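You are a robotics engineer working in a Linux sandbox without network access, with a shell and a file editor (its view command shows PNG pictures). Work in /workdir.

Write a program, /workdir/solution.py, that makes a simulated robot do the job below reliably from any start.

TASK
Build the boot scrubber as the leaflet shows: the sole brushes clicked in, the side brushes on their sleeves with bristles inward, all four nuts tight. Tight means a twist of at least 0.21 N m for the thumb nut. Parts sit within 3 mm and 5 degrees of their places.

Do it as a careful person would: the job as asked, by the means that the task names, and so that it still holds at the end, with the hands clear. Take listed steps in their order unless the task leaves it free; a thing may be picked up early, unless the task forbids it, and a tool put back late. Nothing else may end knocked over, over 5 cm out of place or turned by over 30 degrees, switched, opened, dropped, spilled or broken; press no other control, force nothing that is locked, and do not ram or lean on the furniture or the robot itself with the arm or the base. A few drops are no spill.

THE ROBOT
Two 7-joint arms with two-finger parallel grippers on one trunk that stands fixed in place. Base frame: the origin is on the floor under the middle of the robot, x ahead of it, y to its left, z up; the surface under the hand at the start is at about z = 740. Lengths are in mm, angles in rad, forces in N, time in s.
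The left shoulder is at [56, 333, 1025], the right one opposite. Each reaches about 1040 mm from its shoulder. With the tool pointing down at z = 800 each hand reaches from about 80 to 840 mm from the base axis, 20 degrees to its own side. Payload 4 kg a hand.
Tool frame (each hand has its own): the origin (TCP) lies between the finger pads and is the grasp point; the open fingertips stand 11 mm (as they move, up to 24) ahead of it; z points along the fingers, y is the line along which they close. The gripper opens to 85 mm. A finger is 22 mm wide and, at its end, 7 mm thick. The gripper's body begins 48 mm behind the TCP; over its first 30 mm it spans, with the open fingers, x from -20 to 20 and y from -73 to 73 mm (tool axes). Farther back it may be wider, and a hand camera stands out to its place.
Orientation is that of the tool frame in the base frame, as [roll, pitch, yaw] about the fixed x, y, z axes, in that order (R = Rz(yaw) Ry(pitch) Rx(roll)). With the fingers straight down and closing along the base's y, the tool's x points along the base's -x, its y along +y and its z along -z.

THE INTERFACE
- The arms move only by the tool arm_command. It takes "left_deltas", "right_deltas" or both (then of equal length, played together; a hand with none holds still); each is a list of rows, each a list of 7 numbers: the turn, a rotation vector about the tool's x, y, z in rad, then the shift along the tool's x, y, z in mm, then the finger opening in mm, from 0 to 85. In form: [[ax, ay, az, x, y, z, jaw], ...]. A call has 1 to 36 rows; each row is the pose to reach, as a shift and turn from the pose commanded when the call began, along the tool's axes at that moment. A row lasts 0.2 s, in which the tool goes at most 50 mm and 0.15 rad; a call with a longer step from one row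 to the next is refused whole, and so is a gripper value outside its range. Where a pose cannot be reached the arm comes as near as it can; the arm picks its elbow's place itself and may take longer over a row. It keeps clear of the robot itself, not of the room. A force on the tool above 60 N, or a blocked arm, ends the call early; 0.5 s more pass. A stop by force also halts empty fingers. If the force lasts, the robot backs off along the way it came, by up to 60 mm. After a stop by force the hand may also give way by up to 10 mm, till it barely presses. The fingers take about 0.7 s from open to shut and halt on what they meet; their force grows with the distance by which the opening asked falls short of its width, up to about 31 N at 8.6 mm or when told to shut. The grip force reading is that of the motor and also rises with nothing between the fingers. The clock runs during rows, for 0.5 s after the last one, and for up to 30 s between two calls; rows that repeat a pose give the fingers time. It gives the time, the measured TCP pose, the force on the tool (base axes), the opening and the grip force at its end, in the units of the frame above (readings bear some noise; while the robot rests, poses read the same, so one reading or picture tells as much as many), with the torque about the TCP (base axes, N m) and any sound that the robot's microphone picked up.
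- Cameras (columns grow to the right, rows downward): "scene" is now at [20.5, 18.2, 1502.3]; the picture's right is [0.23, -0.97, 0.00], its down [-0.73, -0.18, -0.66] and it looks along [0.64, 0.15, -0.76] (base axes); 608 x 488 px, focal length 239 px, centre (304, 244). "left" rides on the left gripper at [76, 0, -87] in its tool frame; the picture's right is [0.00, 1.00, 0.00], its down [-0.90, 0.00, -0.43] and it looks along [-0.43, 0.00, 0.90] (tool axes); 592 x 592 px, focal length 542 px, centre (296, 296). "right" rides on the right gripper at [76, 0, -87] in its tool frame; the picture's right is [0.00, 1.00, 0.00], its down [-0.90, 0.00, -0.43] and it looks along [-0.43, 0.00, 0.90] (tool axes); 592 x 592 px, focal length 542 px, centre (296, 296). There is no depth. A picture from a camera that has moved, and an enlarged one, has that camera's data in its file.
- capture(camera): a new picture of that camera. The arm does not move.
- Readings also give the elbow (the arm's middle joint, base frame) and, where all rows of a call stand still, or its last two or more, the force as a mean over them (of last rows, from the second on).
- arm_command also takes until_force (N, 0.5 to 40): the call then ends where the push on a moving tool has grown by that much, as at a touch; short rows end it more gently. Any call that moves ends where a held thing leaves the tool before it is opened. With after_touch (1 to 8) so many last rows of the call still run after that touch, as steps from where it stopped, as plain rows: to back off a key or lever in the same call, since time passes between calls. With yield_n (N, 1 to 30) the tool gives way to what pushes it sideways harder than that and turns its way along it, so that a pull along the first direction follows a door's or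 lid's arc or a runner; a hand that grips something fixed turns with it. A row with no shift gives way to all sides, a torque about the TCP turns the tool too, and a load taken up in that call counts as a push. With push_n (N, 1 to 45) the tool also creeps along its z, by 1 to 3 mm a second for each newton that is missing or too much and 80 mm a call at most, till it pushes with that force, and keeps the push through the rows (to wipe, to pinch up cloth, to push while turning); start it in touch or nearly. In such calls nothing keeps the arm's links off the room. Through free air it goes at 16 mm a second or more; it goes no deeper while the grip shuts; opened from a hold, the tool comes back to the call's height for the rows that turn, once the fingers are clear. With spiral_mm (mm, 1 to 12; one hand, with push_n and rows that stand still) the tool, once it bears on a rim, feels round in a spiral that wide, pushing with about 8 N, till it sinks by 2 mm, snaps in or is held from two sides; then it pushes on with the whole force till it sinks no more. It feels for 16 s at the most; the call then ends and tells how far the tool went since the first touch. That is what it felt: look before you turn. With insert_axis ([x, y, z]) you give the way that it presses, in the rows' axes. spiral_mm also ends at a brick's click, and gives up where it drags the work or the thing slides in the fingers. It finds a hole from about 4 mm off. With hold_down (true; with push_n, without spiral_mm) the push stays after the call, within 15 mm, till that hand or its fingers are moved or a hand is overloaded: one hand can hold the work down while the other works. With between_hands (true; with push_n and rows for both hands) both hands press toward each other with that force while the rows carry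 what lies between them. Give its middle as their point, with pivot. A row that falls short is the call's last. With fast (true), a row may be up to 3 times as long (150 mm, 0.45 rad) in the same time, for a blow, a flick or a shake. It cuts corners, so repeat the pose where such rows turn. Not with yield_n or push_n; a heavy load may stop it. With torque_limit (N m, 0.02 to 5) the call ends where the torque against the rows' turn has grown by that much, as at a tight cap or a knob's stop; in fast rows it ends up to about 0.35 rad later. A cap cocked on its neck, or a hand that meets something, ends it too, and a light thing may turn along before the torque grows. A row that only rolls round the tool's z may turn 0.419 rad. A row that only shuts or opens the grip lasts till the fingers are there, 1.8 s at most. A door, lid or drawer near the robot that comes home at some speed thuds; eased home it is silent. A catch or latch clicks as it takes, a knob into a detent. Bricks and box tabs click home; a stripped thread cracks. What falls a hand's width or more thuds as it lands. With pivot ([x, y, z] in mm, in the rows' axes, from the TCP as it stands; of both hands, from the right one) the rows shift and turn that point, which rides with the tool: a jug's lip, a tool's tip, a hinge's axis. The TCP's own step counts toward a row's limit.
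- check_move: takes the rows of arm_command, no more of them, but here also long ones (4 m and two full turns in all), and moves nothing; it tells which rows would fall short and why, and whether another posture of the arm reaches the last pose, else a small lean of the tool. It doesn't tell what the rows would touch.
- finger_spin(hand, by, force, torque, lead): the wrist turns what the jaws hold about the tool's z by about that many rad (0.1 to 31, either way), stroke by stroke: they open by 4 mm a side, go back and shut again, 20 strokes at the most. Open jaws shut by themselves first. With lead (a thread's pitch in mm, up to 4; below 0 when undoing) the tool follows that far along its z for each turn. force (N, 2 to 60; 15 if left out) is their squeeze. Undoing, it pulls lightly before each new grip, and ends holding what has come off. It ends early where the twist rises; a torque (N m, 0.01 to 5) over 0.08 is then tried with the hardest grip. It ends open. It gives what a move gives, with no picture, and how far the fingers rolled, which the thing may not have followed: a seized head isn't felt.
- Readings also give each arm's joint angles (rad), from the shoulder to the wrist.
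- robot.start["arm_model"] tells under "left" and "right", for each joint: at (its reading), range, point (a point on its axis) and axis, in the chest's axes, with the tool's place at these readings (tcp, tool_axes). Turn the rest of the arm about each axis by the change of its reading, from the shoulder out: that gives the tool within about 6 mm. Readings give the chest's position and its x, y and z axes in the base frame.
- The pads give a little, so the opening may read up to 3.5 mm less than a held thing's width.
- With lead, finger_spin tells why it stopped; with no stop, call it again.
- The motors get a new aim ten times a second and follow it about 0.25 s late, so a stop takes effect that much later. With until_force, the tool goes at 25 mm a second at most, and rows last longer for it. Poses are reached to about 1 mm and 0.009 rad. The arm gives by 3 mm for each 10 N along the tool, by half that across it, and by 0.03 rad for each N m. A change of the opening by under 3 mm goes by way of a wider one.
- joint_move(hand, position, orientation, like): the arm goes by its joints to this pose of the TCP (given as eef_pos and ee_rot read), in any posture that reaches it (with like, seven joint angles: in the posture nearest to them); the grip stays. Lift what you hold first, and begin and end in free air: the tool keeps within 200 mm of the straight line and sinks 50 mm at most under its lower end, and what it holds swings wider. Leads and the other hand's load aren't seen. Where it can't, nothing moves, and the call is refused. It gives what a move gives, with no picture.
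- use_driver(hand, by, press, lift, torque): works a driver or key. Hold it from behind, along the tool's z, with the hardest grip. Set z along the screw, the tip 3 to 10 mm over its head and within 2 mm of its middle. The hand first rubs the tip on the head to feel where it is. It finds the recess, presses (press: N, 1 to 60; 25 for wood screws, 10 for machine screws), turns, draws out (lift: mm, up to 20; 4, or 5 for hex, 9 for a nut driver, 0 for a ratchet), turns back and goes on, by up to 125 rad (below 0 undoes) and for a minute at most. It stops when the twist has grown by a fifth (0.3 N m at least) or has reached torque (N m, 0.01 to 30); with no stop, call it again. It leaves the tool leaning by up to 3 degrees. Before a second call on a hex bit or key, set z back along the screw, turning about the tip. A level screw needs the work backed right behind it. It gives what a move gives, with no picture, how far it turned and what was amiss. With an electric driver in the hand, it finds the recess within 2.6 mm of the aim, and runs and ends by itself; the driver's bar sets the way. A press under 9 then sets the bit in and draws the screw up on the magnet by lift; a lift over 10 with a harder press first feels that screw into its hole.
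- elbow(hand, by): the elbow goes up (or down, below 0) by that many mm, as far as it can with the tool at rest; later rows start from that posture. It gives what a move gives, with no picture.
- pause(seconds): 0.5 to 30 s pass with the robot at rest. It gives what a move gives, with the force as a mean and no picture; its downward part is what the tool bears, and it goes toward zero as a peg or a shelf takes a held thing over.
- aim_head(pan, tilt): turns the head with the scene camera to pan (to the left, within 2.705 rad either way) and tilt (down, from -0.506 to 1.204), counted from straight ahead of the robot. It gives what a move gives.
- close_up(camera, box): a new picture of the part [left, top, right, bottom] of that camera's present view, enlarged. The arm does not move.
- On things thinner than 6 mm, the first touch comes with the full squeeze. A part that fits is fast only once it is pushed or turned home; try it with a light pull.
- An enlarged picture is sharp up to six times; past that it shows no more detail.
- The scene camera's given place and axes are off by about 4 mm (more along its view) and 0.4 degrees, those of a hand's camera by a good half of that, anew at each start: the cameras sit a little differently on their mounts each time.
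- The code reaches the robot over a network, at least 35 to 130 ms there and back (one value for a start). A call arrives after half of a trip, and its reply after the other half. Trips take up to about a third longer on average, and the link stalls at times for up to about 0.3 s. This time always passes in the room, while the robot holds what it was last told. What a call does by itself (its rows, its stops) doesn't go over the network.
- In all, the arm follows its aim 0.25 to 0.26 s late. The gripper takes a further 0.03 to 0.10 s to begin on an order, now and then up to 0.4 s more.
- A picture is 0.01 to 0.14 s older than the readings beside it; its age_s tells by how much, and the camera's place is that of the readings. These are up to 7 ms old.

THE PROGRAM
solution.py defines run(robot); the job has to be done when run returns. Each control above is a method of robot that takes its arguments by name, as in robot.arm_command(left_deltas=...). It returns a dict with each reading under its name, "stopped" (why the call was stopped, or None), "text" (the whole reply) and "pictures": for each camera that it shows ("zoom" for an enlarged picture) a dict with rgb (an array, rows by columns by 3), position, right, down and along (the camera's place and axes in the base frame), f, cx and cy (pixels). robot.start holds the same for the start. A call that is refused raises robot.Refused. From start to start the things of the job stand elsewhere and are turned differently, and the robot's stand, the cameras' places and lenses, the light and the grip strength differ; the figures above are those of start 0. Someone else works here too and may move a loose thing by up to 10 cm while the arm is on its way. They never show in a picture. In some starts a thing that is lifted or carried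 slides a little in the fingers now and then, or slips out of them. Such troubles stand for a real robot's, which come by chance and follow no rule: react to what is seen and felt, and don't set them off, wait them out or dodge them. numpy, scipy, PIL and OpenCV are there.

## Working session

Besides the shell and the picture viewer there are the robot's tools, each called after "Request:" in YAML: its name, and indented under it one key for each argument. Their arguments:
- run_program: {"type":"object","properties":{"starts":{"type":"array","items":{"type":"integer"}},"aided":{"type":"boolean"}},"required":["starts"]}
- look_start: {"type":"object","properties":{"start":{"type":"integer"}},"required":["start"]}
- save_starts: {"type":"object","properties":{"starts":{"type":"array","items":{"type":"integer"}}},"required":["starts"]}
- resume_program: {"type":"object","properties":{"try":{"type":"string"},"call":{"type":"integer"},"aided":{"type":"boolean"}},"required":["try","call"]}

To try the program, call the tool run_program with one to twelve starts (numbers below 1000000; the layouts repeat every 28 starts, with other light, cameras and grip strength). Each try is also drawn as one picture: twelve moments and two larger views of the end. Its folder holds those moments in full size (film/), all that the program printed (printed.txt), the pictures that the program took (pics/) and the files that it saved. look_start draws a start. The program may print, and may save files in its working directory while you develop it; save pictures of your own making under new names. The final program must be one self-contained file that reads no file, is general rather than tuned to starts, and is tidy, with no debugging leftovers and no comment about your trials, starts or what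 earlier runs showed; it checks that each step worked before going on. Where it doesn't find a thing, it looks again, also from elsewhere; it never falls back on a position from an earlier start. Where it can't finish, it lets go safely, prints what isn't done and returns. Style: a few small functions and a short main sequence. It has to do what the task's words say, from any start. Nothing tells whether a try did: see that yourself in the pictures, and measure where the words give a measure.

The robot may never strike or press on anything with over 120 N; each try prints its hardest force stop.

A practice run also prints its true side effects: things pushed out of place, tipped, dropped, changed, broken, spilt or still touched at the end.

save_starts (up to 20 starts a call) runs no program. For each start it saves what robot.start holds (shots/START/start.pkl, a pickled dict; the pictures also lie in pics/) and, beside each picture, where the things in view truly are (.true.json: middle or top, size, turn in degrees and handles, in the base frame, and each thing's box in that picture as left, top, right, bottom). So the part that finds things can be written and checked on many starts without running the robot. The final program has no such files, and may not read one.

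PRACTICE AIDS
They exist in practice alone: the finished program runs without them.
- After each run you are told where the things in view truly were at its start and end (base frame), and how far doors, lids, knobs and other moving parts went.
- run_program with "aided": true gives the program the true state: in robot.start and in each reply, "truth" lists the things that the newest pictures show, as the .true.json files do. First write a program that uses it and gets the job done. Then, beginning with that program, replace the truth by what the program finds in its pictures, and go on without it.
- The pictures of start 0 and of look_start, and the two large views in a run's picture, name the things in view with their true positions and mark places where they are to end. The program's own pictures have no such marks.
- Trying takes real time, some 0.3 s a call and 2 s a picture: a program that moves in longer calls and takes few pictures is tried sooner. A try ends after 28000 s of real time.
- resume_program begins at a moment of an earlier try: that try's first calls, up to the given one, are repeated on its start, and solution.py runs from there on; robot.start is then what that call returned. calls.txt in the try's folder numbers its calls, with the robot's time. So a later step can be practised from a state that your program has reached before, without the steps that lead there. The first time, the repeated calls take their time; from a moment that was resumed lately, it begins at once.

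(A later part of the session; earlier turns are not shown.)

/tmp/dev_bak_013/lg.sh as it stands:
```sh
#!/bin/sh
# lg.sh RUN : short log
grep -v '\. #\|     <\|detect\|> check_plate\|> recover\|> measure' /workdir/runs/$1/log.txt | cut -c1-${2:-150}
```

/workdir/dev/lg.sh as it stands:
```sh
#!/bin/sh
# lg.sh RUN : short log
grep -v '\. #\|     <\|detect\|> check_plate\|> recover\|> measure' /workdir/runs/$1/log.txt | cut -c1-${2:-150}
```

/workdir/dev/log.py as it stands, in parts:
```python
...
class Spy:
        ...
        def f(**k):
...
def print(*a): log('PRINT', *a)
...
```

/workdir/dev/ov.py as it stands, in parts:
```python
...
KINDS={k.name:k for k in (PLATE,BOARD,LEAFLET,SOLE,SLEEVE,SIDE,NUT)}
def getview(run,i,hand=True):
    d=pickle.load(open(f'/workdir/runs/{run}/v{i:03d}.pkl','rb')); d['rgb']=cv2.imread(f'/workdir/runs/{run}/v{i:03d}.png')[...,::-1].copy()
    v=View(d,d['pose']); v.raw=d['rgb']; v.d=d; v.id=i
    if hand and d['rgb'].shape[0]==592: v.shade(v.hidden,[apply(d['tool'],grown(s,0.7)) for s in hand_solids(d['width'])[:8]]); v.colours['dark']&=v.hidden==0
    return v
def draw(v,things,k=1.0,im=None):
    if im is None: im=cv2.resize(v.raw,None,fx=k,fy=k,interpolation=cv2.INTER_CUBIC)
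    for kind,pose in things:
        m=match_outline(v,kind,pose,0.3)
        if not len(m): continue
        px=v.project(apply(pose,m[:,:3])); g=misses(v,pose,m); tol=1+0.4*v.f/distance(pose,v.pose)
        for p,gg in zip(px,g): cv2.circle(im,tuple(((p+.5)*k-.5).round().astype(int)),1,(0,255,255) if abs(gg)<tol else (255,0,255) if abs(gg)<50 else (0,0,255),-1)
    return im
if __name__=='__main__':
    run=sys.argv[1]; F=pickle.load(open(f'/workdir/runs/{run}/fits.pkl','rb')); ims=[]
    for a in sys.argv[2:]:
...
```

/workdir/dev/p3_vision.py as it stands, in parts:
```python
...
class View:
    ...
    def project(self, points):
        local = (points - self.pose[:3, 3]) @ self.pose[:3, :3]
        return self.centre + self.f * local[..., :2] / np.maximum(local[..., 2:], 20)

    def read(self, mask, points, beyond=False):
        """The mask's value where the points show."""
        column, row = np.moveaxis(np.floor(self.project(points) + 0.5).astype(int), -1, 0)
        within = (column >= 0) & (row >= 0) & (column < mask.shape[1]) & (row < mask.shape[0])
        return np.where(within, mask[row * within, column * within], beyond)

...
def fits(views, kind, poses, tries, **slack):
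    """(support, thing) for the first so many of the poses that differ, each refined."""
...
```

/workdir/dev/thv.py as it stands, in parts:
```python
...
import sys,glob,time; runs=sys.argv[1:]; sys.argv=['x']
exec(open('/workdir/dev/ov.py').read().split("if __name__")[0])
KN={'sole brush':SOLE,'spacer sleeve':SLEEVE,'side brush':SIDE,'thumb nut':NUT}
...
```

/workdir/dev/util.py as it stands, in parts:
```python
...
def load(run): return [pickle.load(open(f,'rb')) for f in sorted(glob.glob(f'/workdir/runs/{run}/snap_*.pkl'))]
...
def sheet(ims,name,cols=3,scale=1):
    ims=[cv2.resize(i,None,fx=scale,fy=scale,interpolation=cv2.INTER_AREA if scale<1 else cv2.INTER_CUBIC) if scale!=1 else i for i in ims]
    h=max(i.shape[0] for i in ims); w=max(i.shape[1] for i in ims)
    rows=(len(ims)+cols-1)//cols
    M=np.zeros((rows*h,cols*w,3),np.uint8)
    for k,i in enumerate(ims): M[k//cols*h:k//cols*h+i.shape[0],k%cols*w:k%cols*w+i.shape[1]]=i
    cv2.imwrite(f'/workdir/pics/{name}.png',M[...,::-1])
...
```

```bash
cd /workdir && for r in 016_start4 016_start18 016_start26 015_start18 015_start0; do echo == $r; grep -n "> take\|slipped from the fingers$\|left the tool\|thud" runs/$r/log.txt | grep -B2 "left the tool\|thud" | grep -v "^--\|TROUBLE\|PRINT" | cut -c1-260; done
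```

```text
== 016_start4
96:  156.5   > take <sole brush [488.63 -18.38 740.  ] y100.55 t0> <left c0.4 hold [ 0.   0.  33.5] h-0.0 l[0. 0.]>
105:  198.3    . #94 l arm_c 7  [491.8 -18.3 903.5] h100.1 l[0.  0.1] F [0.0, -0.4, 0.1] w 0.0 q [0.6, 0.7, -0.2, 1.3, 0.1, 1.1, 0.6] stopped in row 7 (left hand): the held thing left the tool
286:  445.0 > take <sole brush [529.84 557.78 740.  ] y29.99 t0> <left c0.3 hold [ 0.   0.  33.5] h-0.0 l[0. 0.]>
313:  505.7 > take <sole brush [707.12 531.12 740.  ] y150.11 t0> <left c1.1 hold [ 0.   0.  33.5] h-0.0 l[0. 0.]>
321:  521.6  . #251 l arm_c 7  [708.  527.2 906.1] h149.8 l[0.1 0.1] F [1.2, -0.7, -0.8] w 0.1 q [-0.3, 1.0, 0.0, 0.6, -0.0, 1.5, 0.8] heard: thud
388:  603.0  > take <sole brush [909.15 210.26 740.  ] y9.16 t0> <left c0.5 hold [13.8  0.  29. ] h-0.0 l[ 0. 36.]>
405:  642.7 > take <sole brush [707.72 528.22 740.  ] y150.00 t0> <left c1.1 hold [ 0.   0.  33.5] h-0.0 l[0. 0.]>
413:  657.6  . #328 l arm_c 7  [711.3 529.9 907.2] h149.7 l[0.3 0. ] F [0.3, 0.7, -0.9] w 13.1 q [-0.3, 1.1, -0.0, 0.6, 0.0, 1.5, 0.8] heard: thud
== 016_start18
121:  204.9 > take <sole brush [391.5  -97.95 740.  ] y98.28 t0> <right c0.5 hold [ 0.   0.  33.5] h-0.0 l[0. 0.]>
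152:  257.5  > take <sole brush [833.35 268.79 740.  ] y76.69 t0> <left c2.5 hold [ 0.  -6.5 35.3] h-0.0 l[-16.   0.]>
165:  289.1   . #167 l arm_c 7  [826.3 269.5 909.6] h-103.3 l[-16.   -0.1] F [0.1, 0.2, -1.4] w 10.7 q [0.1, 1.1, 0.1, 0.6, -0.2, 1.2, -1.4] heard: thud
== 016_start26
96:  143.7   > take <sole brush [507.1  -84.29 740.  ] y57.83 t0> <right c0.3 hold [ 0.   0.  33.5] h-0.0 l[0. 0.]>
120:  219.6  . #112 r arm_c 25 {'until_force': 30} [ 667.3 -100.4  778.6] h-169.5 l[0.3 0.7] F [-0.2, 0.2, 0.7] w 0.0 q [0.2, 1.1, -0.3, 1.0, 0.3, 1.1, -0.3] stopped in row 12 (right hand): the held thing left the tool
169:  284.0  . #139 r arm_c 18 {'until_force': 30} [ 653.8 -106.3  773.2] h-169.3 l[-0.2 -0.2] F [0.5, -0.5, -0.8] w 0.1 q [0.2, 1.1, -0.3, 1.0, 0.3, 1.1, -0.3] stopped in row 8 (right hand): the held thing left the tool
213:  309.7   > take <side brush [ 678.09 -276.74  740.01] y-0.00 t0> <right c0.3 hold [ 0.   0.  41.8] h180.0 l[0. 0.]>
240:  393.5  . #195 r arm_c 17 {'until_force': 30} [ 651.  -115.8  773.8] h-169.4 l[ 0.4 -0.2] F [0.1, -0.4, 0.1] w 0.2 q [0.2, 1.0, -0.3, 1.1, 0.3, 1.1, -0.3] stopped in row 7 (right hand): the held thing left the tool
290:  459.7  . #224 r arm_c 17 {'until_force': 30} [ 599.  -159.5  777. ] h-169.2 l[-0.2  0.5] F [0.3, 0.1, -0.2] w 0.0 q [0.2, 0.9, -0.3, 1.4, 0.3, 0.9, -0.3] stopped in row 17 (right hand): the held thing left the tool
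332:  486.5 > take <sole brush [ 680.4  -577.29  740.  ] y29.95 t0> <right c0.8 hold [ 0.   0.  33.5] h-0.0 l[0. 0.]>
358:  542.5 > take <sole brush [678.03 125.13 740.  ] y146.07 t0> <left c0.4 hold [ 0.   0.  33.5] h-0.0 l[0. 0.]>
371:  571.1  . #289 l arm_c 7  [602.  -78.4 905.3] h-168.7 l[-0.   0.3] F [0.5, -0.6, 1.1] w 0.1 q [0.6, 1.0, -0.0, 0.6, 0.0, 1.5, -0.9] heard: thud
411:  594.6 > take <sole brush [549.56 176.11 740.  ] y62.58 t0> <left c0.4 hold [ 0.   0.  33.5] h-0.0 l[0. 0.]>
442:  662.6  > take <sole brush [622.35  14.97 756.  ] y28.99 t90> <right c1.3 hold [15.46 10.24 22.5 ] y-0.00 t90>
459:  712.8   . #369 r arm_c 26 {'until_force': 6} [570.6  77.5 896.5] h-0.1 l[  0.  -44.7] F [0.2, 0.5, -0.7] w 0.0 q [0.4, 1.0, -1.0, 1.6, 1.7, 1.3, 1.1] heard: thud stopped in row 13 (right hand): the held thing left the tool
== 015_start18
93:  137.4 > take <sole brush [611.56 169.29 740.  ] y3.67 t0> <left c0.3 hold [ 0.   0.  33.5] h-0.0 l[0. 0.]>
120:  213.3 > take <sole brush [391.35 -97.53 740.  ] y98.24 t0> <right c0.5 hold [ 0.   0.  33.5] h-0.0 l[0. 0.]>
130:  242.0  . #128 r arm_c 7  [392.9 -96.8 908.7] h-81.5 l[-0.1  0.3] F [0.1, -0.2, 0.3] w 0.0 q [-0.1, 0.6, -1.0, 1.8, 0.6, 1.0, 0.5] stopped in row 7 (right hand): the held thing left the tool
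488:  837.8 > take <side brush [ 546.03 -310.53  740.  ] y0.33 t0> <right c0.3 hold [ 0.   0.  41.8] h180.0 l[0. 0.]>
560:  975.1 > take <side brush [ 549.38 -309.91  740.  ] y0.07 t0> <right c0.3 hold [ 0.   0.  41.8] h180.0 l[0. 0.]>
568: 1020.8  . #533 r arm_c 7  [ 552.6 -307.   896.6] h-179.8 l[-0.1  0.4] F [-0.9, -0.1, 0.7] w 0.4 q [-0.2, 0.6, -0.3, 1.6, 0.2, 1.0, -0.2] stopped in row 7 (right hand): the held thing left the tool
== 015_start0
407:  680.5  > take <sleeve [323.01 399.44 740.  ] y2.45 t0> <left c0.9 hold [ 6.3  0.  59.5] h-0.0 l[ 0. 15.]>
422:  716.1 > take <sleeve [562.83 299.74 740.  ] y-0.00 t0> <left c0.3 hold [ 0.   0.  60.3] h-0.0 l[0. 0.]>
430:  729.9  . #387 l arm_c 7  [562.2 300.6 934.8] h168.7 l[ 0.1 -0. ] F [-0.5, -1.0, 0.9] w 19.2 q [0.1, 0.6, 0.1, 1.5, -0.0, 1.1, 0.2] heard: thud
```

```bash
cd /workdir && cat dev/tp.py; dev/lg.sh 016_start4 150 | sed -n '/658.8 PRINT/,/959.5 PRINT/p'; grep -B4 "TROUBLE the right arm did not" runs/016_start4/log.txt | head -6 | cut -c1-250; tail -22 runs/016_start4/log.txt | cut -c1-100 | grep "<\|extent"; grep -B12 -m1 "TROUBLE the fingers missed a nut" runs/016_start1/log.txt | cut -c1-160; grep "fit nut" runs/016_start9/log.txt | cut -c1-110 | head -20
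```

```text
"""offline planning test on the 28 true layouts"""
import json,pickle,time,sys
exec(''.join(open(f'/workdir/dev/{f}.py').read() for f in('p1_geom','p2_things','p3_vision','p4_arm','p5_plan','p6_job')))
np.set_printoptions(precision=0,suppress=True)
KN={'scrubber plate':PLATE,'leaflet':LEAFLET,'sole brush':SOLE,'spacer sleeve':SLEEVE,'side brush':SIDE,'thumb nut':NUT}
class R: Refused=KeyError
def make(s):
    r=R(); r.start=pickle.load(open(f'/workdir/shots/{s}/start.pkl','rb')); job=Job(r); th={}
    for c in ['scene','left','right']:
        for t in json.load(open(f'/workdir/shots/{s}/pics/000_{c}.true.json'))['things']: th[(t['name'],tuple(t['centre']))]=t
    for t in th.values():
        k=KN[t['name']]; p=flat(*t['centre'][:2],t['foot_top_z'][0],np.radians(t['yaw']+t['tilt'])*(k.size>60 or t['tilt']>0))
        if t['tilt']: p[2,3]=740
        if t['tilt']: p=p@k.rests[1]
        if k is LEAFLET: job.fixtures.append(Thing(k,p@flat(0,-96,0)@k.rests[0]))
        elif k is PLATE: job.plate=Thing(k,p)
        else: job.loose.append(Thing(k,p))
    pic=r.start['pictures']['scene']; v=View(pic,camera_pose(pic))
    job.fixtures+=detect(v,BOARD,((300,200),(700,650)),1,.1)
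    job.extent=table_extent(v,job.obstacles()); job.nb=len(job.fixtures); job.clutter=np.zeros((0,3))
    return job
out=[]
def lean(g):
    if g.hold.tool[2,2]>-.3: return '*'
    h,l=heading_and_lean(g.hold.tool); return '' if abs(l).max()<.01 else str(np.degrees(l))
def take(job,thing,g): job.loose.remove(thing); out.append(g.arm.side[0].upper()+lean(g)); return True
def set_down(job,spot,g): job.loose.append(spot); out[-1]+=f'->{spot.kind.name[:4]}{spot.pose[:2,3]}'+'^'*int(spot.pose[2,2]<.9)
def insert(job,place,g): out[-1]+=':'+place.kind.name[:2]
def confirm(job,place,arm): job.filled.append(place)
def bring_plate_near(job):
    shift,in_way=pull_plan(job); swept=[job.plate.cloud + share * shift[:3, 3] for share in (0.5, 1, 1.2)]
    if in_way:
        if not any(relay(job,t,keep_free=swept) for t in in_way): raise Trouble('way')
        return
    job.plate.pose=shift@job.plate.pose; out.append(f'PULL{shift[:2,3]}')
def search(job,kind): raise Trouble('search')
if __name__=='__main__':
  for s in map(int,sys.argv[1:]) if sys.argv[1:] else range(28):
    job=make(s); out.clear(); t=time.time()
    try:
        for kind in (SOLE,SLEEVE,SIDE,NUT):
            for _ in range(20):
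                if job.open_places(kind) and any(t.kind is kind for t in job.loose): advance(job,kind)
    except Trouble as e: out.append(f'TROUBLE {e}')
    print(s,f'{time.time()-t:.0f}s',job.nb,job.extent[:,1],*out,flush=True)
  658.8 PRINT trouble: a sole brush slipped from the fingers
  659.8 > survey
  683.2     fit plate [59, 60] sup 0.96 [0.032, 0.126, -0.002, -0.0, -0.0, -0.001]
  683.2     fit sole brush [59] sup 0.00 [0.0, 0.0, 0.0, 0.0, 0.0, 0.0]
  683.2     fit sole brush [60] sup 0.00 [0.0, 0.0, 0.0, 0.0, 0.0, 0.0]
  683.2      plate [612.06  63.21 740.  ] y62.47 t0
  683.2    fit plate [58] sup 0.96 [-0.0, -0.0, 0.0, 0.369, -0.093, -0.163, -0.0, -0.0, -0.0]
  683.2 extent [ 457.72 -646.78 1066.19  601.84] filled 2
  683.2 > relay <sole brush [623.9 413.6 785. ] h-27.4 l[0. 0.]>
  683.2  > take <sole brush [623.9 413.6 785. ] h-27.4 l[0. 0.]> <left c1.7 hold [16.63 -0.    4.37] y-180.00 t45>
  714.7 > take <sole brush [638.32 422.79 739.95] y149.35 t0> <left c1.5 hold [ 0.   0.  33.5] h-0.0 l[0. 0.]>
  720.0 > relay <sole brush [629.58 410.66 758.68] y-72.80 t90>
  720.0  > take <sole brush [629.58 410.66 758.68] y-72.80 t90> <left c1.7 hold [15.46 17.46 22.5 ] y-0.00 t90>
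  731.3     fit sole brush [63, 64] sup 0.79 [0.285, 1.599, 0.642, -0.0, -0.0, -0.016]
  744.8  > set_down <sole brush [505.22 253.22 800.  ] y180.00 t90> <left c0.3 hold [15.46 17.46 22.5 ] y-0.00 t90>
  762.9 > relay <sole brush [505.22 253.22 800.  ] y180.00 t90>
  762.9  > take <sole brush [505.22 253.22 800.  ] y180.00 t90> <right c0.4 hold [13.8  0.  29. ] h-0.0 l[ 0. 36.]>
  786.1   !! TROUBLE the right arm did not arrive: None
  786.1  !! TROUBLE the right arm did not arrive: None
  786.1 PRINT trouble: the right arm did not arrive: None
  786.1 > survey
  814.0     fit plate [68, 69] sup 0.95 [0.153, -0.287, -0.002, -0.0, -0.0, -0.001]
  814.0     fit sole brush [68] sup 0.00 [0.0, 0.0, 0.0, 0.0, 0.0, 0.0]
  814.0     fit sole brush [69] sup 0.00 [0.0, 0.0, 0.0, 0.0, 0.0, 0.0]
  814.0      plate [612.19  62.94 740.  ] y62.51 t0
  814.0    fit plate [67] sup 0.96 [-0.0, -0.0, 0.0, 0.206, -0.039, -0.058, -0.0, -0.001, 0.0]
  814.0 extent [ 457.72 -646.78 1066.19  601.84] filled 2
  814.0 > search sole brush
  854.6    stray sole brush [70, 71, 72, 73] <sole brush [574.7 342.2 764. ] h179.8 l[-4.4 -4.8]> [0.92, 0.77, 0.71] 15s
  854.6 > relay <sole brush [574.7 342.2 764. ] h179.8 l[-4.4 -4.8]>
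  854.6 > relay <sleeve [543.37 463.59 740.  ] y-14.86 t0>
  854.6  > take <sleeve [543.37 463.59 740.  ] y-14.86 t0> <left c0.5 hold [ 0.   0.  60.3] h-0.0 l[0. 0.]>
  877.9     fit sleeve [74, 75] sup 0.94 [-0.155, 0.034, 0.015, 0.0, -0.0, 0.023]
  888.8  > set_down <sleeve [657.72 503.22 740.  ] y-0.00 t0> <left c0.3 hold [ 0.   0.  60.3] h-0.0 l[0. 0.]>
  903.7 > relay <sole brush [574.7 342.2 764. ] h179.8 l[-4.4 -4.8]>
  903.7 > relay <sleeve [521.45 427.68 750.  ] y30.01 t90>
  903.7  > take <sleeve [521.45 427.68 750.  ] y30.01 t90> <right c2.0 hold [-17.2   0.   47.2] h-0.0 l[  0. -45.]>
  921.6     fit sleeve [76, 77] sup 0.78 [-1.257, -1.021, 1.624, -0.0, 0.0, -0.0]
  933.4  > set_down <sleeve [482.72 503.22 740.  ] y-0.00 t0> <right c2.3 hold [-17.2   0.   47.2] h-0.0 l[  0. -45.]>
  959.5 > relay <sole brush [574.7 342.2 764. ] h179.8 l[-4.4 -4.8]>
  959.5 PRINT trouble: no hand can get at a sole brush
  774.2   . #385 l joint 0  [399.8 639.8 999.4] h-137.6 l[ 0. -0.] F [-0.7, 0.6, -0.1] w 58.6 q [-0.7, 0.4, 0.1, 1.5, -0.1, 1.2, 0.1]
  781.8   . #386 r arm_c 31  [335.9 250.3 915.4] h-0.1 l[  0.1 -54. ] F [-2.0, -0.4, 0.0] w 45.0 q [1.4, 0.9, -0.3, 1.3, 1.3, 1.3, 1.0]
  782.9     detect sole brush 65 1 [0.95, 0.92, 0.67, 0.62, 0.36, 0.29]
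  785.0   . #389 r arm_c 5  [345.1 252.5 908. ] h-0.1 l[  0.1 -54. ] F [0.2, 0.1, 0.2] w 45.0 q [1.3, 0.9, -0.3, 1.3, 1.3, 1.3, 1.0] right hand out of reach, approached as far as the arm can: row 1 (row 1: the arm would meet the other arm; short by 1
  786.1   !! TROUBLE the right arm did not arrive: None
  786.1  !! TROUBLE the right arm did not arrive: None
 1277.7     <nut [ 728.06 -373.97  740.  ] y1.60 t0>
 1277.7     <nut [ 752.6  -515.26  740.  ] y-2.30 t0>
 1277.7     <nut [ 868.97 -291.43  740.  ] y-3.87 t0>
 1277.7     <nut [ 786.02 -264.15  740.  ] y-2.80 t0>
 1277.7 extent [ 457.72 -646.78 1066.19  601.84] filled 2
 1341.1    stray sole brush [122, 123, 124, 125] <sole brush [573.7 340.9 750.2] h180.0 l[ 7.6 -0.2]
 1341.1 > relay <sole brush [573.7 340.9 750.2] h180.0 l[ 7.6 -0.2]>
  803.4    fit nut [74] sup 0.92 [-0.254, -0.294, 2.721, 0.0, -0.0, -0.007]
  803.4  > check_plate
  803.4     fit plate [74] sup 0.99 [0.476, -0.083, -0.0, 0.0, -0.0, 0.002]
  803.4 > relay <nut [ 758.28 -336.64  740.  ] y2.77 t0>
  803.4  > take <nut [ 758.28 -336.64  740.  ] y2.77 t0> <right c0.3 hold [ 4.9  0.  28.5] h-0.0 l[ 0. 12.]>
  806.3   . #511 r arm_c 10  [ 722.1 -338.   916.5] h-177.2 l[ 0.2 11.6] F [1.3, 0.8, 1.1] w 43.6 q [-0.1, 0.8, -0.1, 1.1, 0.0, 1.1, 0.0]
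  807.3     detect nut 75 1 [1.0, 1.0, 0.69, 0.35, 0.32, 0.32, 0.32, 0.29, 0.29]
  809.8   . #514 r arm_c 5  [ 744.1 -335.9  816.4] h179.3 l[ 0.1 12.1] F [0.4, 0.5, -0.3] w 43.6 q [-0.0, 1.0, -0.0, 1.1, 0.0, 0.9, -0.0]
  810.8     fit nut [75, 76] sup 1.00 [0.178, -0.002, 1.197, -0.0, 0.0, -0.021]
  811.8   . #517 r arm_c 1  [ 745.  -335.8  810.9] h177.9 l[ 0.1 12.1] F [-0.3, 0.2, -1.3] w 43.6 q [-0.0, 1.0, -0.0, 1.1, 0.0, 0.9, -0.0]
  815.2   . #519 r arm_c 9 {'until_force': 8} [ 753.2 -336.4  769.4] h177.9 l[ 0.1 12.1] F [0.5, 0.6, -0.3] w 43.6 q [-0.0, 1.0, -0.0, 1.1, 0.0, 0.8, -0.0]
  816.4   . #520 r arm_c 1  [ 753.2 -336.4  769.4] h177.6 l[-0.4 12.2] F [0.2, -0.4, 0.4] w 0.0 q [-0.0, 1.0, -0.0, 1.1, 0.0, 0.8, -0.1]
  816.4   !! TROUBLE the fingers missed a nut
  584.3    fit nut [55, 56] sup 0.95 [0.008, -0.272, -0.243, 0.0, -0.0, -0.021]
  595.9     fit nut [57] sup 0.88 [-0.386, 0.394, -0.454, -0.002, -0.01, -0.0]
  595.9     fit nut [57] sup 0.87 [-0.13, 0.263, -0.392, -0.01, -0.024, -0.002]
  606.4    fit nut [58] sup 0.88 [0.441, -0.399, 2.987, -0.0, -0.0, 0.012]
  613.5    fit nut [59, 60] sup 0.95 [-0.059, -0.248, -0.646, 0.0, -0.0, -0.04]
  625.6     fit nut [61] sup 0.69 [-1.446, 0.536, 0.263, -0.001, 0.01, 0.0]
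  625.6     fit nut [61] sup 0.28 [-10.186, -0.02, 8.749, 0.003, 0.502, -0.001]
  682.0     fit nut [66] sup 0.06 [0.825, 0.882, -0.0, -0.0, 0.0, 0.001]
  682.0     fit nut [67] sup 0.06 [-2.282, 2.378, -1.313, 0.0, -0.0, 0.006]
  682.0     fit nut [66] sup 0.00 [0.0, 0.0, 0.0, 0.0, 0.0, 0.0]
  682.0     fit nut [67] sup 0.19 [0.673, -0.403, 0.387, -0.0, -0.0, 0.001]
  682.0     fit nut [66] sup 0.12 [-0.186, -1.256, -2.084, -0.0, 0.0, 0.0]
  682.0     fit nut [67] sup 0.05 [1.258, -0.4, 0.769, -0.0, 0.0, 0.0]
  709.8    fit nut [68, 69] sup 0.95 [0.124, -0.113, 0.31, -0.0, -0.0, -0.022]
  721.9     fit nut [70] sup 0.65 [-0.973, 0.524, 0.923, -0.001, 0.006, 0.0]
  721.9     fit nut [70] sup 0.25 [-8.54, -1.28, 7.75, 0.006, 0.513, 0.0]
  779.2     fit nut [75] sup 0.06 [0.843, 0.7, 0.858, -0.0, -0.0, 0.001]
  779.2     fit nut [76] sup 0.07 [0.731, 1.318, -2.276, 0.0, -0.0, -0.006]
  779.2     fit nut [75] sup 0.00 [0.0, 0.0, 0.0, 0.0, 0.0, 0.0]
  779.2     fit nut [76] sup 0.14 [-0.942, -0.442, -0.759, 0.0, -0.0, -0.0]
```

```bash
cd /workdir && cat > /tmp/d3.py <<'EOF'
import sys,time; sys.argv=['x']
exec(open('/workdir/dev/ov.py').read().split("if __name__")[0])
ims=[]
for run,i,k in (('016_start9',57,0),('016_start9',61,0),('016_start9',70,0),('016_start1',76,0),('016_start4',62,0),('016_start4',65,0),('016_start4',70,0),('016_start4',72,0)):
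    F=pickle.load(open(f'/workdir/runs/{run}/fits.pkl','rb')); v=getview(run,i)
    fs=[f for f in F if i in f['ids']]; f=fs[0] if run=='016_start9' else max(fs,key=lambda f:f['sup'])
    if run=='016_start9': c=v.project(f['poses'][0][:3,3]).astype(int); im=draw(v,[(KINDS[f['kind']],f['poses'][0])])[c[1]-130:c[1]+90,c[0]-110:c[0]+110]
    else: im=draw(v,[(KINDS[f['kind']],f['poses'][f['ids'].index(i)])])
    ims.append(cv2.resize(im,(400,400)))
    print(run,i,[(t['centre'],t['tilt']) for t in v.d['truth'] if t['name'][-3:]==f['kind'][-3:] and t['name'][:2]!='si' and np.linalg.norm(t['centre']-f['poses'][0][:3,3])<190])
sheet(ims,'ov',4)
EOF
python /tmp/d3.py
```

```text
016_start9 57 [([458.0, -53.0, 881.0], 1)]
016_start9 61 [([682.0, -107.0, 748.0], 0), ([457.0, -53.0, 858.0], 0), ([703.0, 17.0, 748.0], 0), ([587.0, -63.0, 878.0], 1)]
016_start9 70 [([682.0, -107.0, 748.0], 0), ([457.0, -53.0, 858.0], 0), ([703.0, 17.0, 748.0], 0), ([588.0, -62.0, 879.0], 1)]
016_start1 76 [([758.0, -336.0, 748.0], 0)]
016_start4 62 [([641.0, 431.0, 759.0], 97)]
016_start4 65 [([554.0, 94.0, 772.0], 0), ([473.0, 253.0, 799.0], 99)]
016_start4 70 [([473.0, 253.0, 799.0], 99)]
016_start4 72 [([473.0, 253.0, 799.0], 99)]
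```

View /workdir/pics/ov.png

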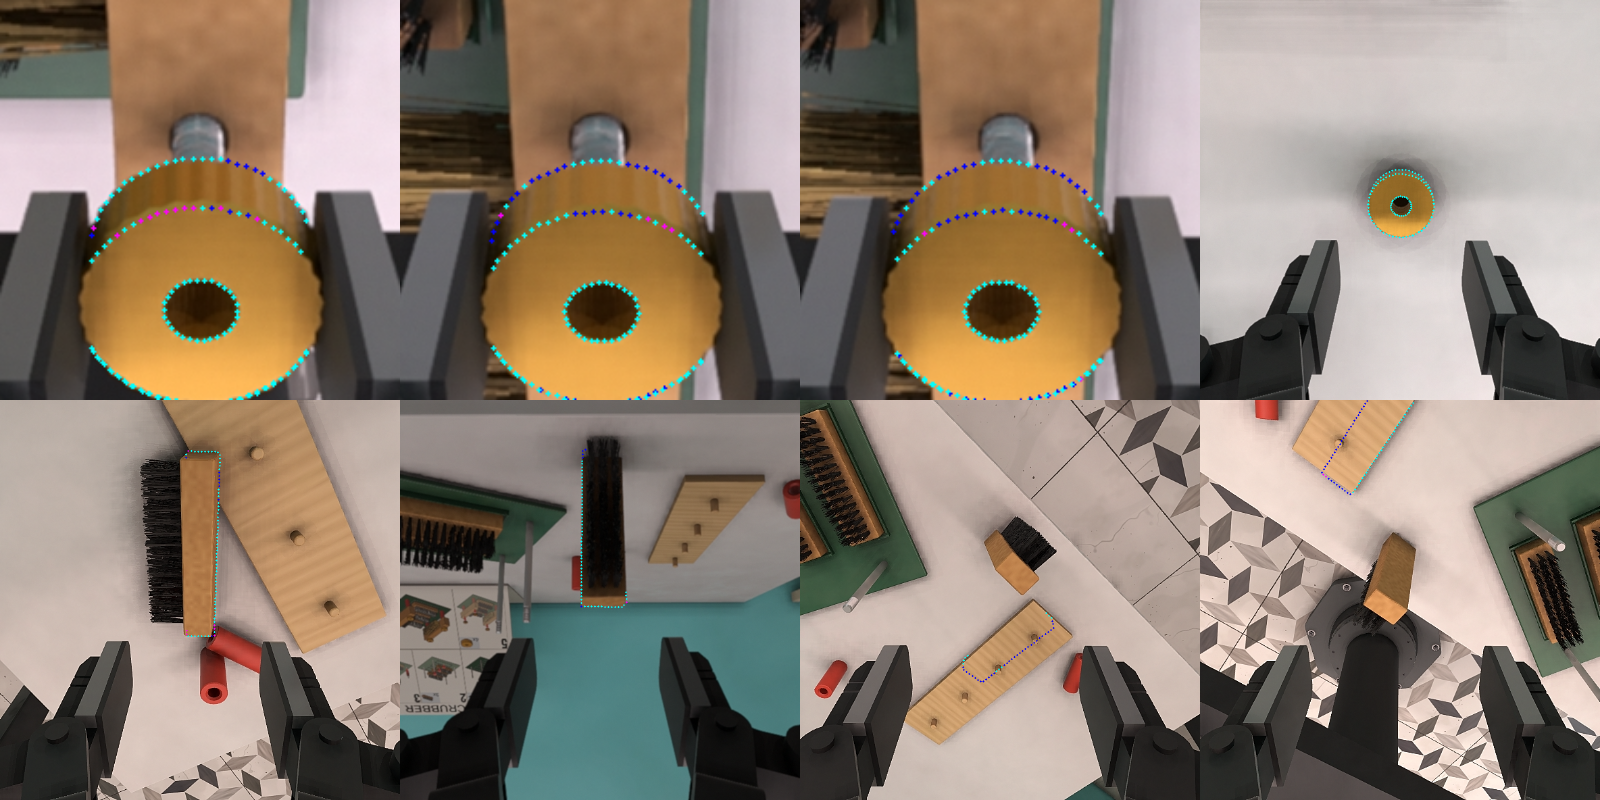

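```bash
cd /workdir && python - <<'EOF'
import pickle,glob
S=set()
for f in sorted(glob.glob('runs/01[3-6]*/v*.pkl')):
    d=pickle.load(open(f,'rb'))
    for t in d['truth'] or []:
        if t['name'] in('sole brush','side brush','thumb nut','spacer sleeve') and t['tilt']>3 and t['foot_top_z'][0]<770 and not (t['name']=='spacer sleeve' and t['tilt']==90): S.add((t['name'],f.split('/')[1],tuple(t['centre']),t['tilt'],tuple(t['foot_top_z'])))
for s in sorted(S): print(s)
EOF
dev/lg.sh 016_start26 150 | sed -n '/712.8 PRINT/,/1015.5 PRINT/p' | grep -v "fit plate\|sup 0.00\|extent\|  plate"; dev/lg.sh 016_start18 150 | sed -n '/290.1 PRINT/,/386.2 PRINT/p' | grep -v "fit plate\|sup 0.00\|extent\|  plate"
```

```text
('side brush', '013_start22', (593.0, 391.0, 774.0), 7, (740.0, 809.0))
('sole brush', '013_start0', (434.0, 104.0, 817.0), 52, (756.0, 878.0))
('sole brush', '013_start22', (517.0, 291.0, 767.0), 6, (740.0, 794.0))
('sole brush', '013_start22', (518.0, 313.0, 769.0), 9, (740.0, 798.0))
('sole brush', '013_start26', (589.0, -10.0, 762.0), 180, (740.0, 785.0))
('sole brush', '013_start4', (510.0, 303.0, 799.0), 10, (766.0, 831.0))
('sole brush', '013_start4', (533.0, 330.0, 774.0), 51, (747.0, 800.0))
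('sole brush', '013_start4', (533.0, 334.0, 775.0), 40, (747.0, 802.0))
('sole brush', '013_start4', (535.0, 329.0, 763.0), 100, (744.0, 783.0))
('sole brush', '013_start4', (542.0, 299.0, 759.0), 102, (737.0, 780.0))
('sole brush', '013_start4', (543.0, 296.0, 758.0), 105, (737.0, 779.0))
('sole brush', '013_start4', (544.0, 291.0, 756.0), 97, (737.0, 774.0))
('sole brush', '013_start4', (545.0, 283.0, 756.0), 97, (737.0, 774.0))
('sole brush', '016_start18', (891.0, 252.0, 756.0), 97, (737.0, 774.0))
('sole brush', '016_start26', (581.0, 68.0, 799.0), 99, (736.0, 862.0))
('sole brush', '016_start26', (591.0, 60.0, 799.0), 99, (736.0, 862.0))
('sole brush', '016_start26', (592.0, 66.0, 800.0), 100, (736.0, 864.0))
('sole brush', '016_start26', (620.0, 36.0, 756.0), 97, (737.0, 774.0))
('sole brush', '016_start4', (473.0, 253.0, 799.0), 99, (736.0, 862.0))
('sole brush', '016_start4', (641.0, 431.0, 759.0), 97, (737.0, 782.0))
('spacer sleeve', '013_start13', (549.0, -41.0, 774.0), 180, (749.0, 799.0))
  712.8 PRINT trouble: a sole brush slipped from the fingers
  713.8 > survey
  742.3 > relay <sole brush [616.51  96.38 756.  ] y-111.69 t90>
  742.3  > take <sole brush [616.51  96.38 756.  ] y-111.69 t90> <right c1.1 hold [-15.46  10.24  22.5 ] y116.57 t90>
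  777.5     fit sole brush [63, 64] sup 0.06 [1.126, 0.214, -2.247, -0.0, 0.0, -0.003]
  777.5   !! TROUBLE a sole brush is not where it was
  777.5  !! TROUBLE a sole brush is not where it was
  777.5 PRINT trouble: a sole brush is not where it was
  777.5 > survey
  804.1 > search sole brush
  850.2    stray sole brush [69, 70, 71, 72]  [] 7s
  878.1    stray sole brush [73, 74, 75, 76] <sole brush [530.19 292.99 804.98] y-179.03 t107> [0.86, 0.75] 12s
  878.1 > relay <sole brush [530.19 292.99 804.98] y-179.03 t107>
  878.1  > take <sole brush [530.19 292.99 804.98] y-179.03 t107> <left c1.8 hold [-40.46  10.24  22.5 ] y116.57 t90>
  894.7   !! TROUBLE a sole brush is not where it was
  894.7  !! TROUBLE a sole brush is not where it was
  894.7 PRINT trouble: a sole brush is not where it was
  894.7 > survey
  917.4 > search sole brush
  966.5    stray sole brush [82, 83, 84, 85] <sole brush [660.  292.8 752.6] h-179.9 l[ 3.9 -0.3]> [0.93, 0.81, 0.8, 0.8, 0.77, 0.76, 0.67] 11s
  966.5 > relay <sole brush [660.  292.8 752.6] h-179.9 l[ 3.9 -0.3]>
  966.5 > relay <sleeve [591.87 282.31 740.  ] y-3.42 t0>
  966.5  > take <sleeve [591.87 282.31 740.  ] y-3.42 t0> <left c0.6 hold [ 0.   0.  60.3] h-0.0 l[0. 0.]>
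  987.8     fit sleeve [86, 87] sup 0.97 [0.173, -1.219, 4.904, 0.0, -0.0, 0.036]
 1000.2  > set_down <sleeve [504.86 153.05 740.  ] y-0.00 t0> <left c0.3 hold [ 0.   0.  60.3] h-0.0 l[0. 0.]>
 1015.5 > relay <sole brush [660.  292.8 752.6] h-179.9 l[ 3.9 -0.3]>
 1015.5 PRINT trouble: no hand can get at a sole brush
  290.1 PRINT trouble: a sole brush slipped from the fingers
  291.1 > survey
  319.7 > search sole brush
  386.2    stray sole brush [33, 34, 35, 36] <sole brush [869.26 256.78 758.53] y-105.43 t96> [1.0, 0.88, 0.79] 13s
  386.2 > relay <sole brush [869.26 256.78 758.53] y-105.43 t96>
  386.2 PRINT trouble: no hand can get at a sole brush
```

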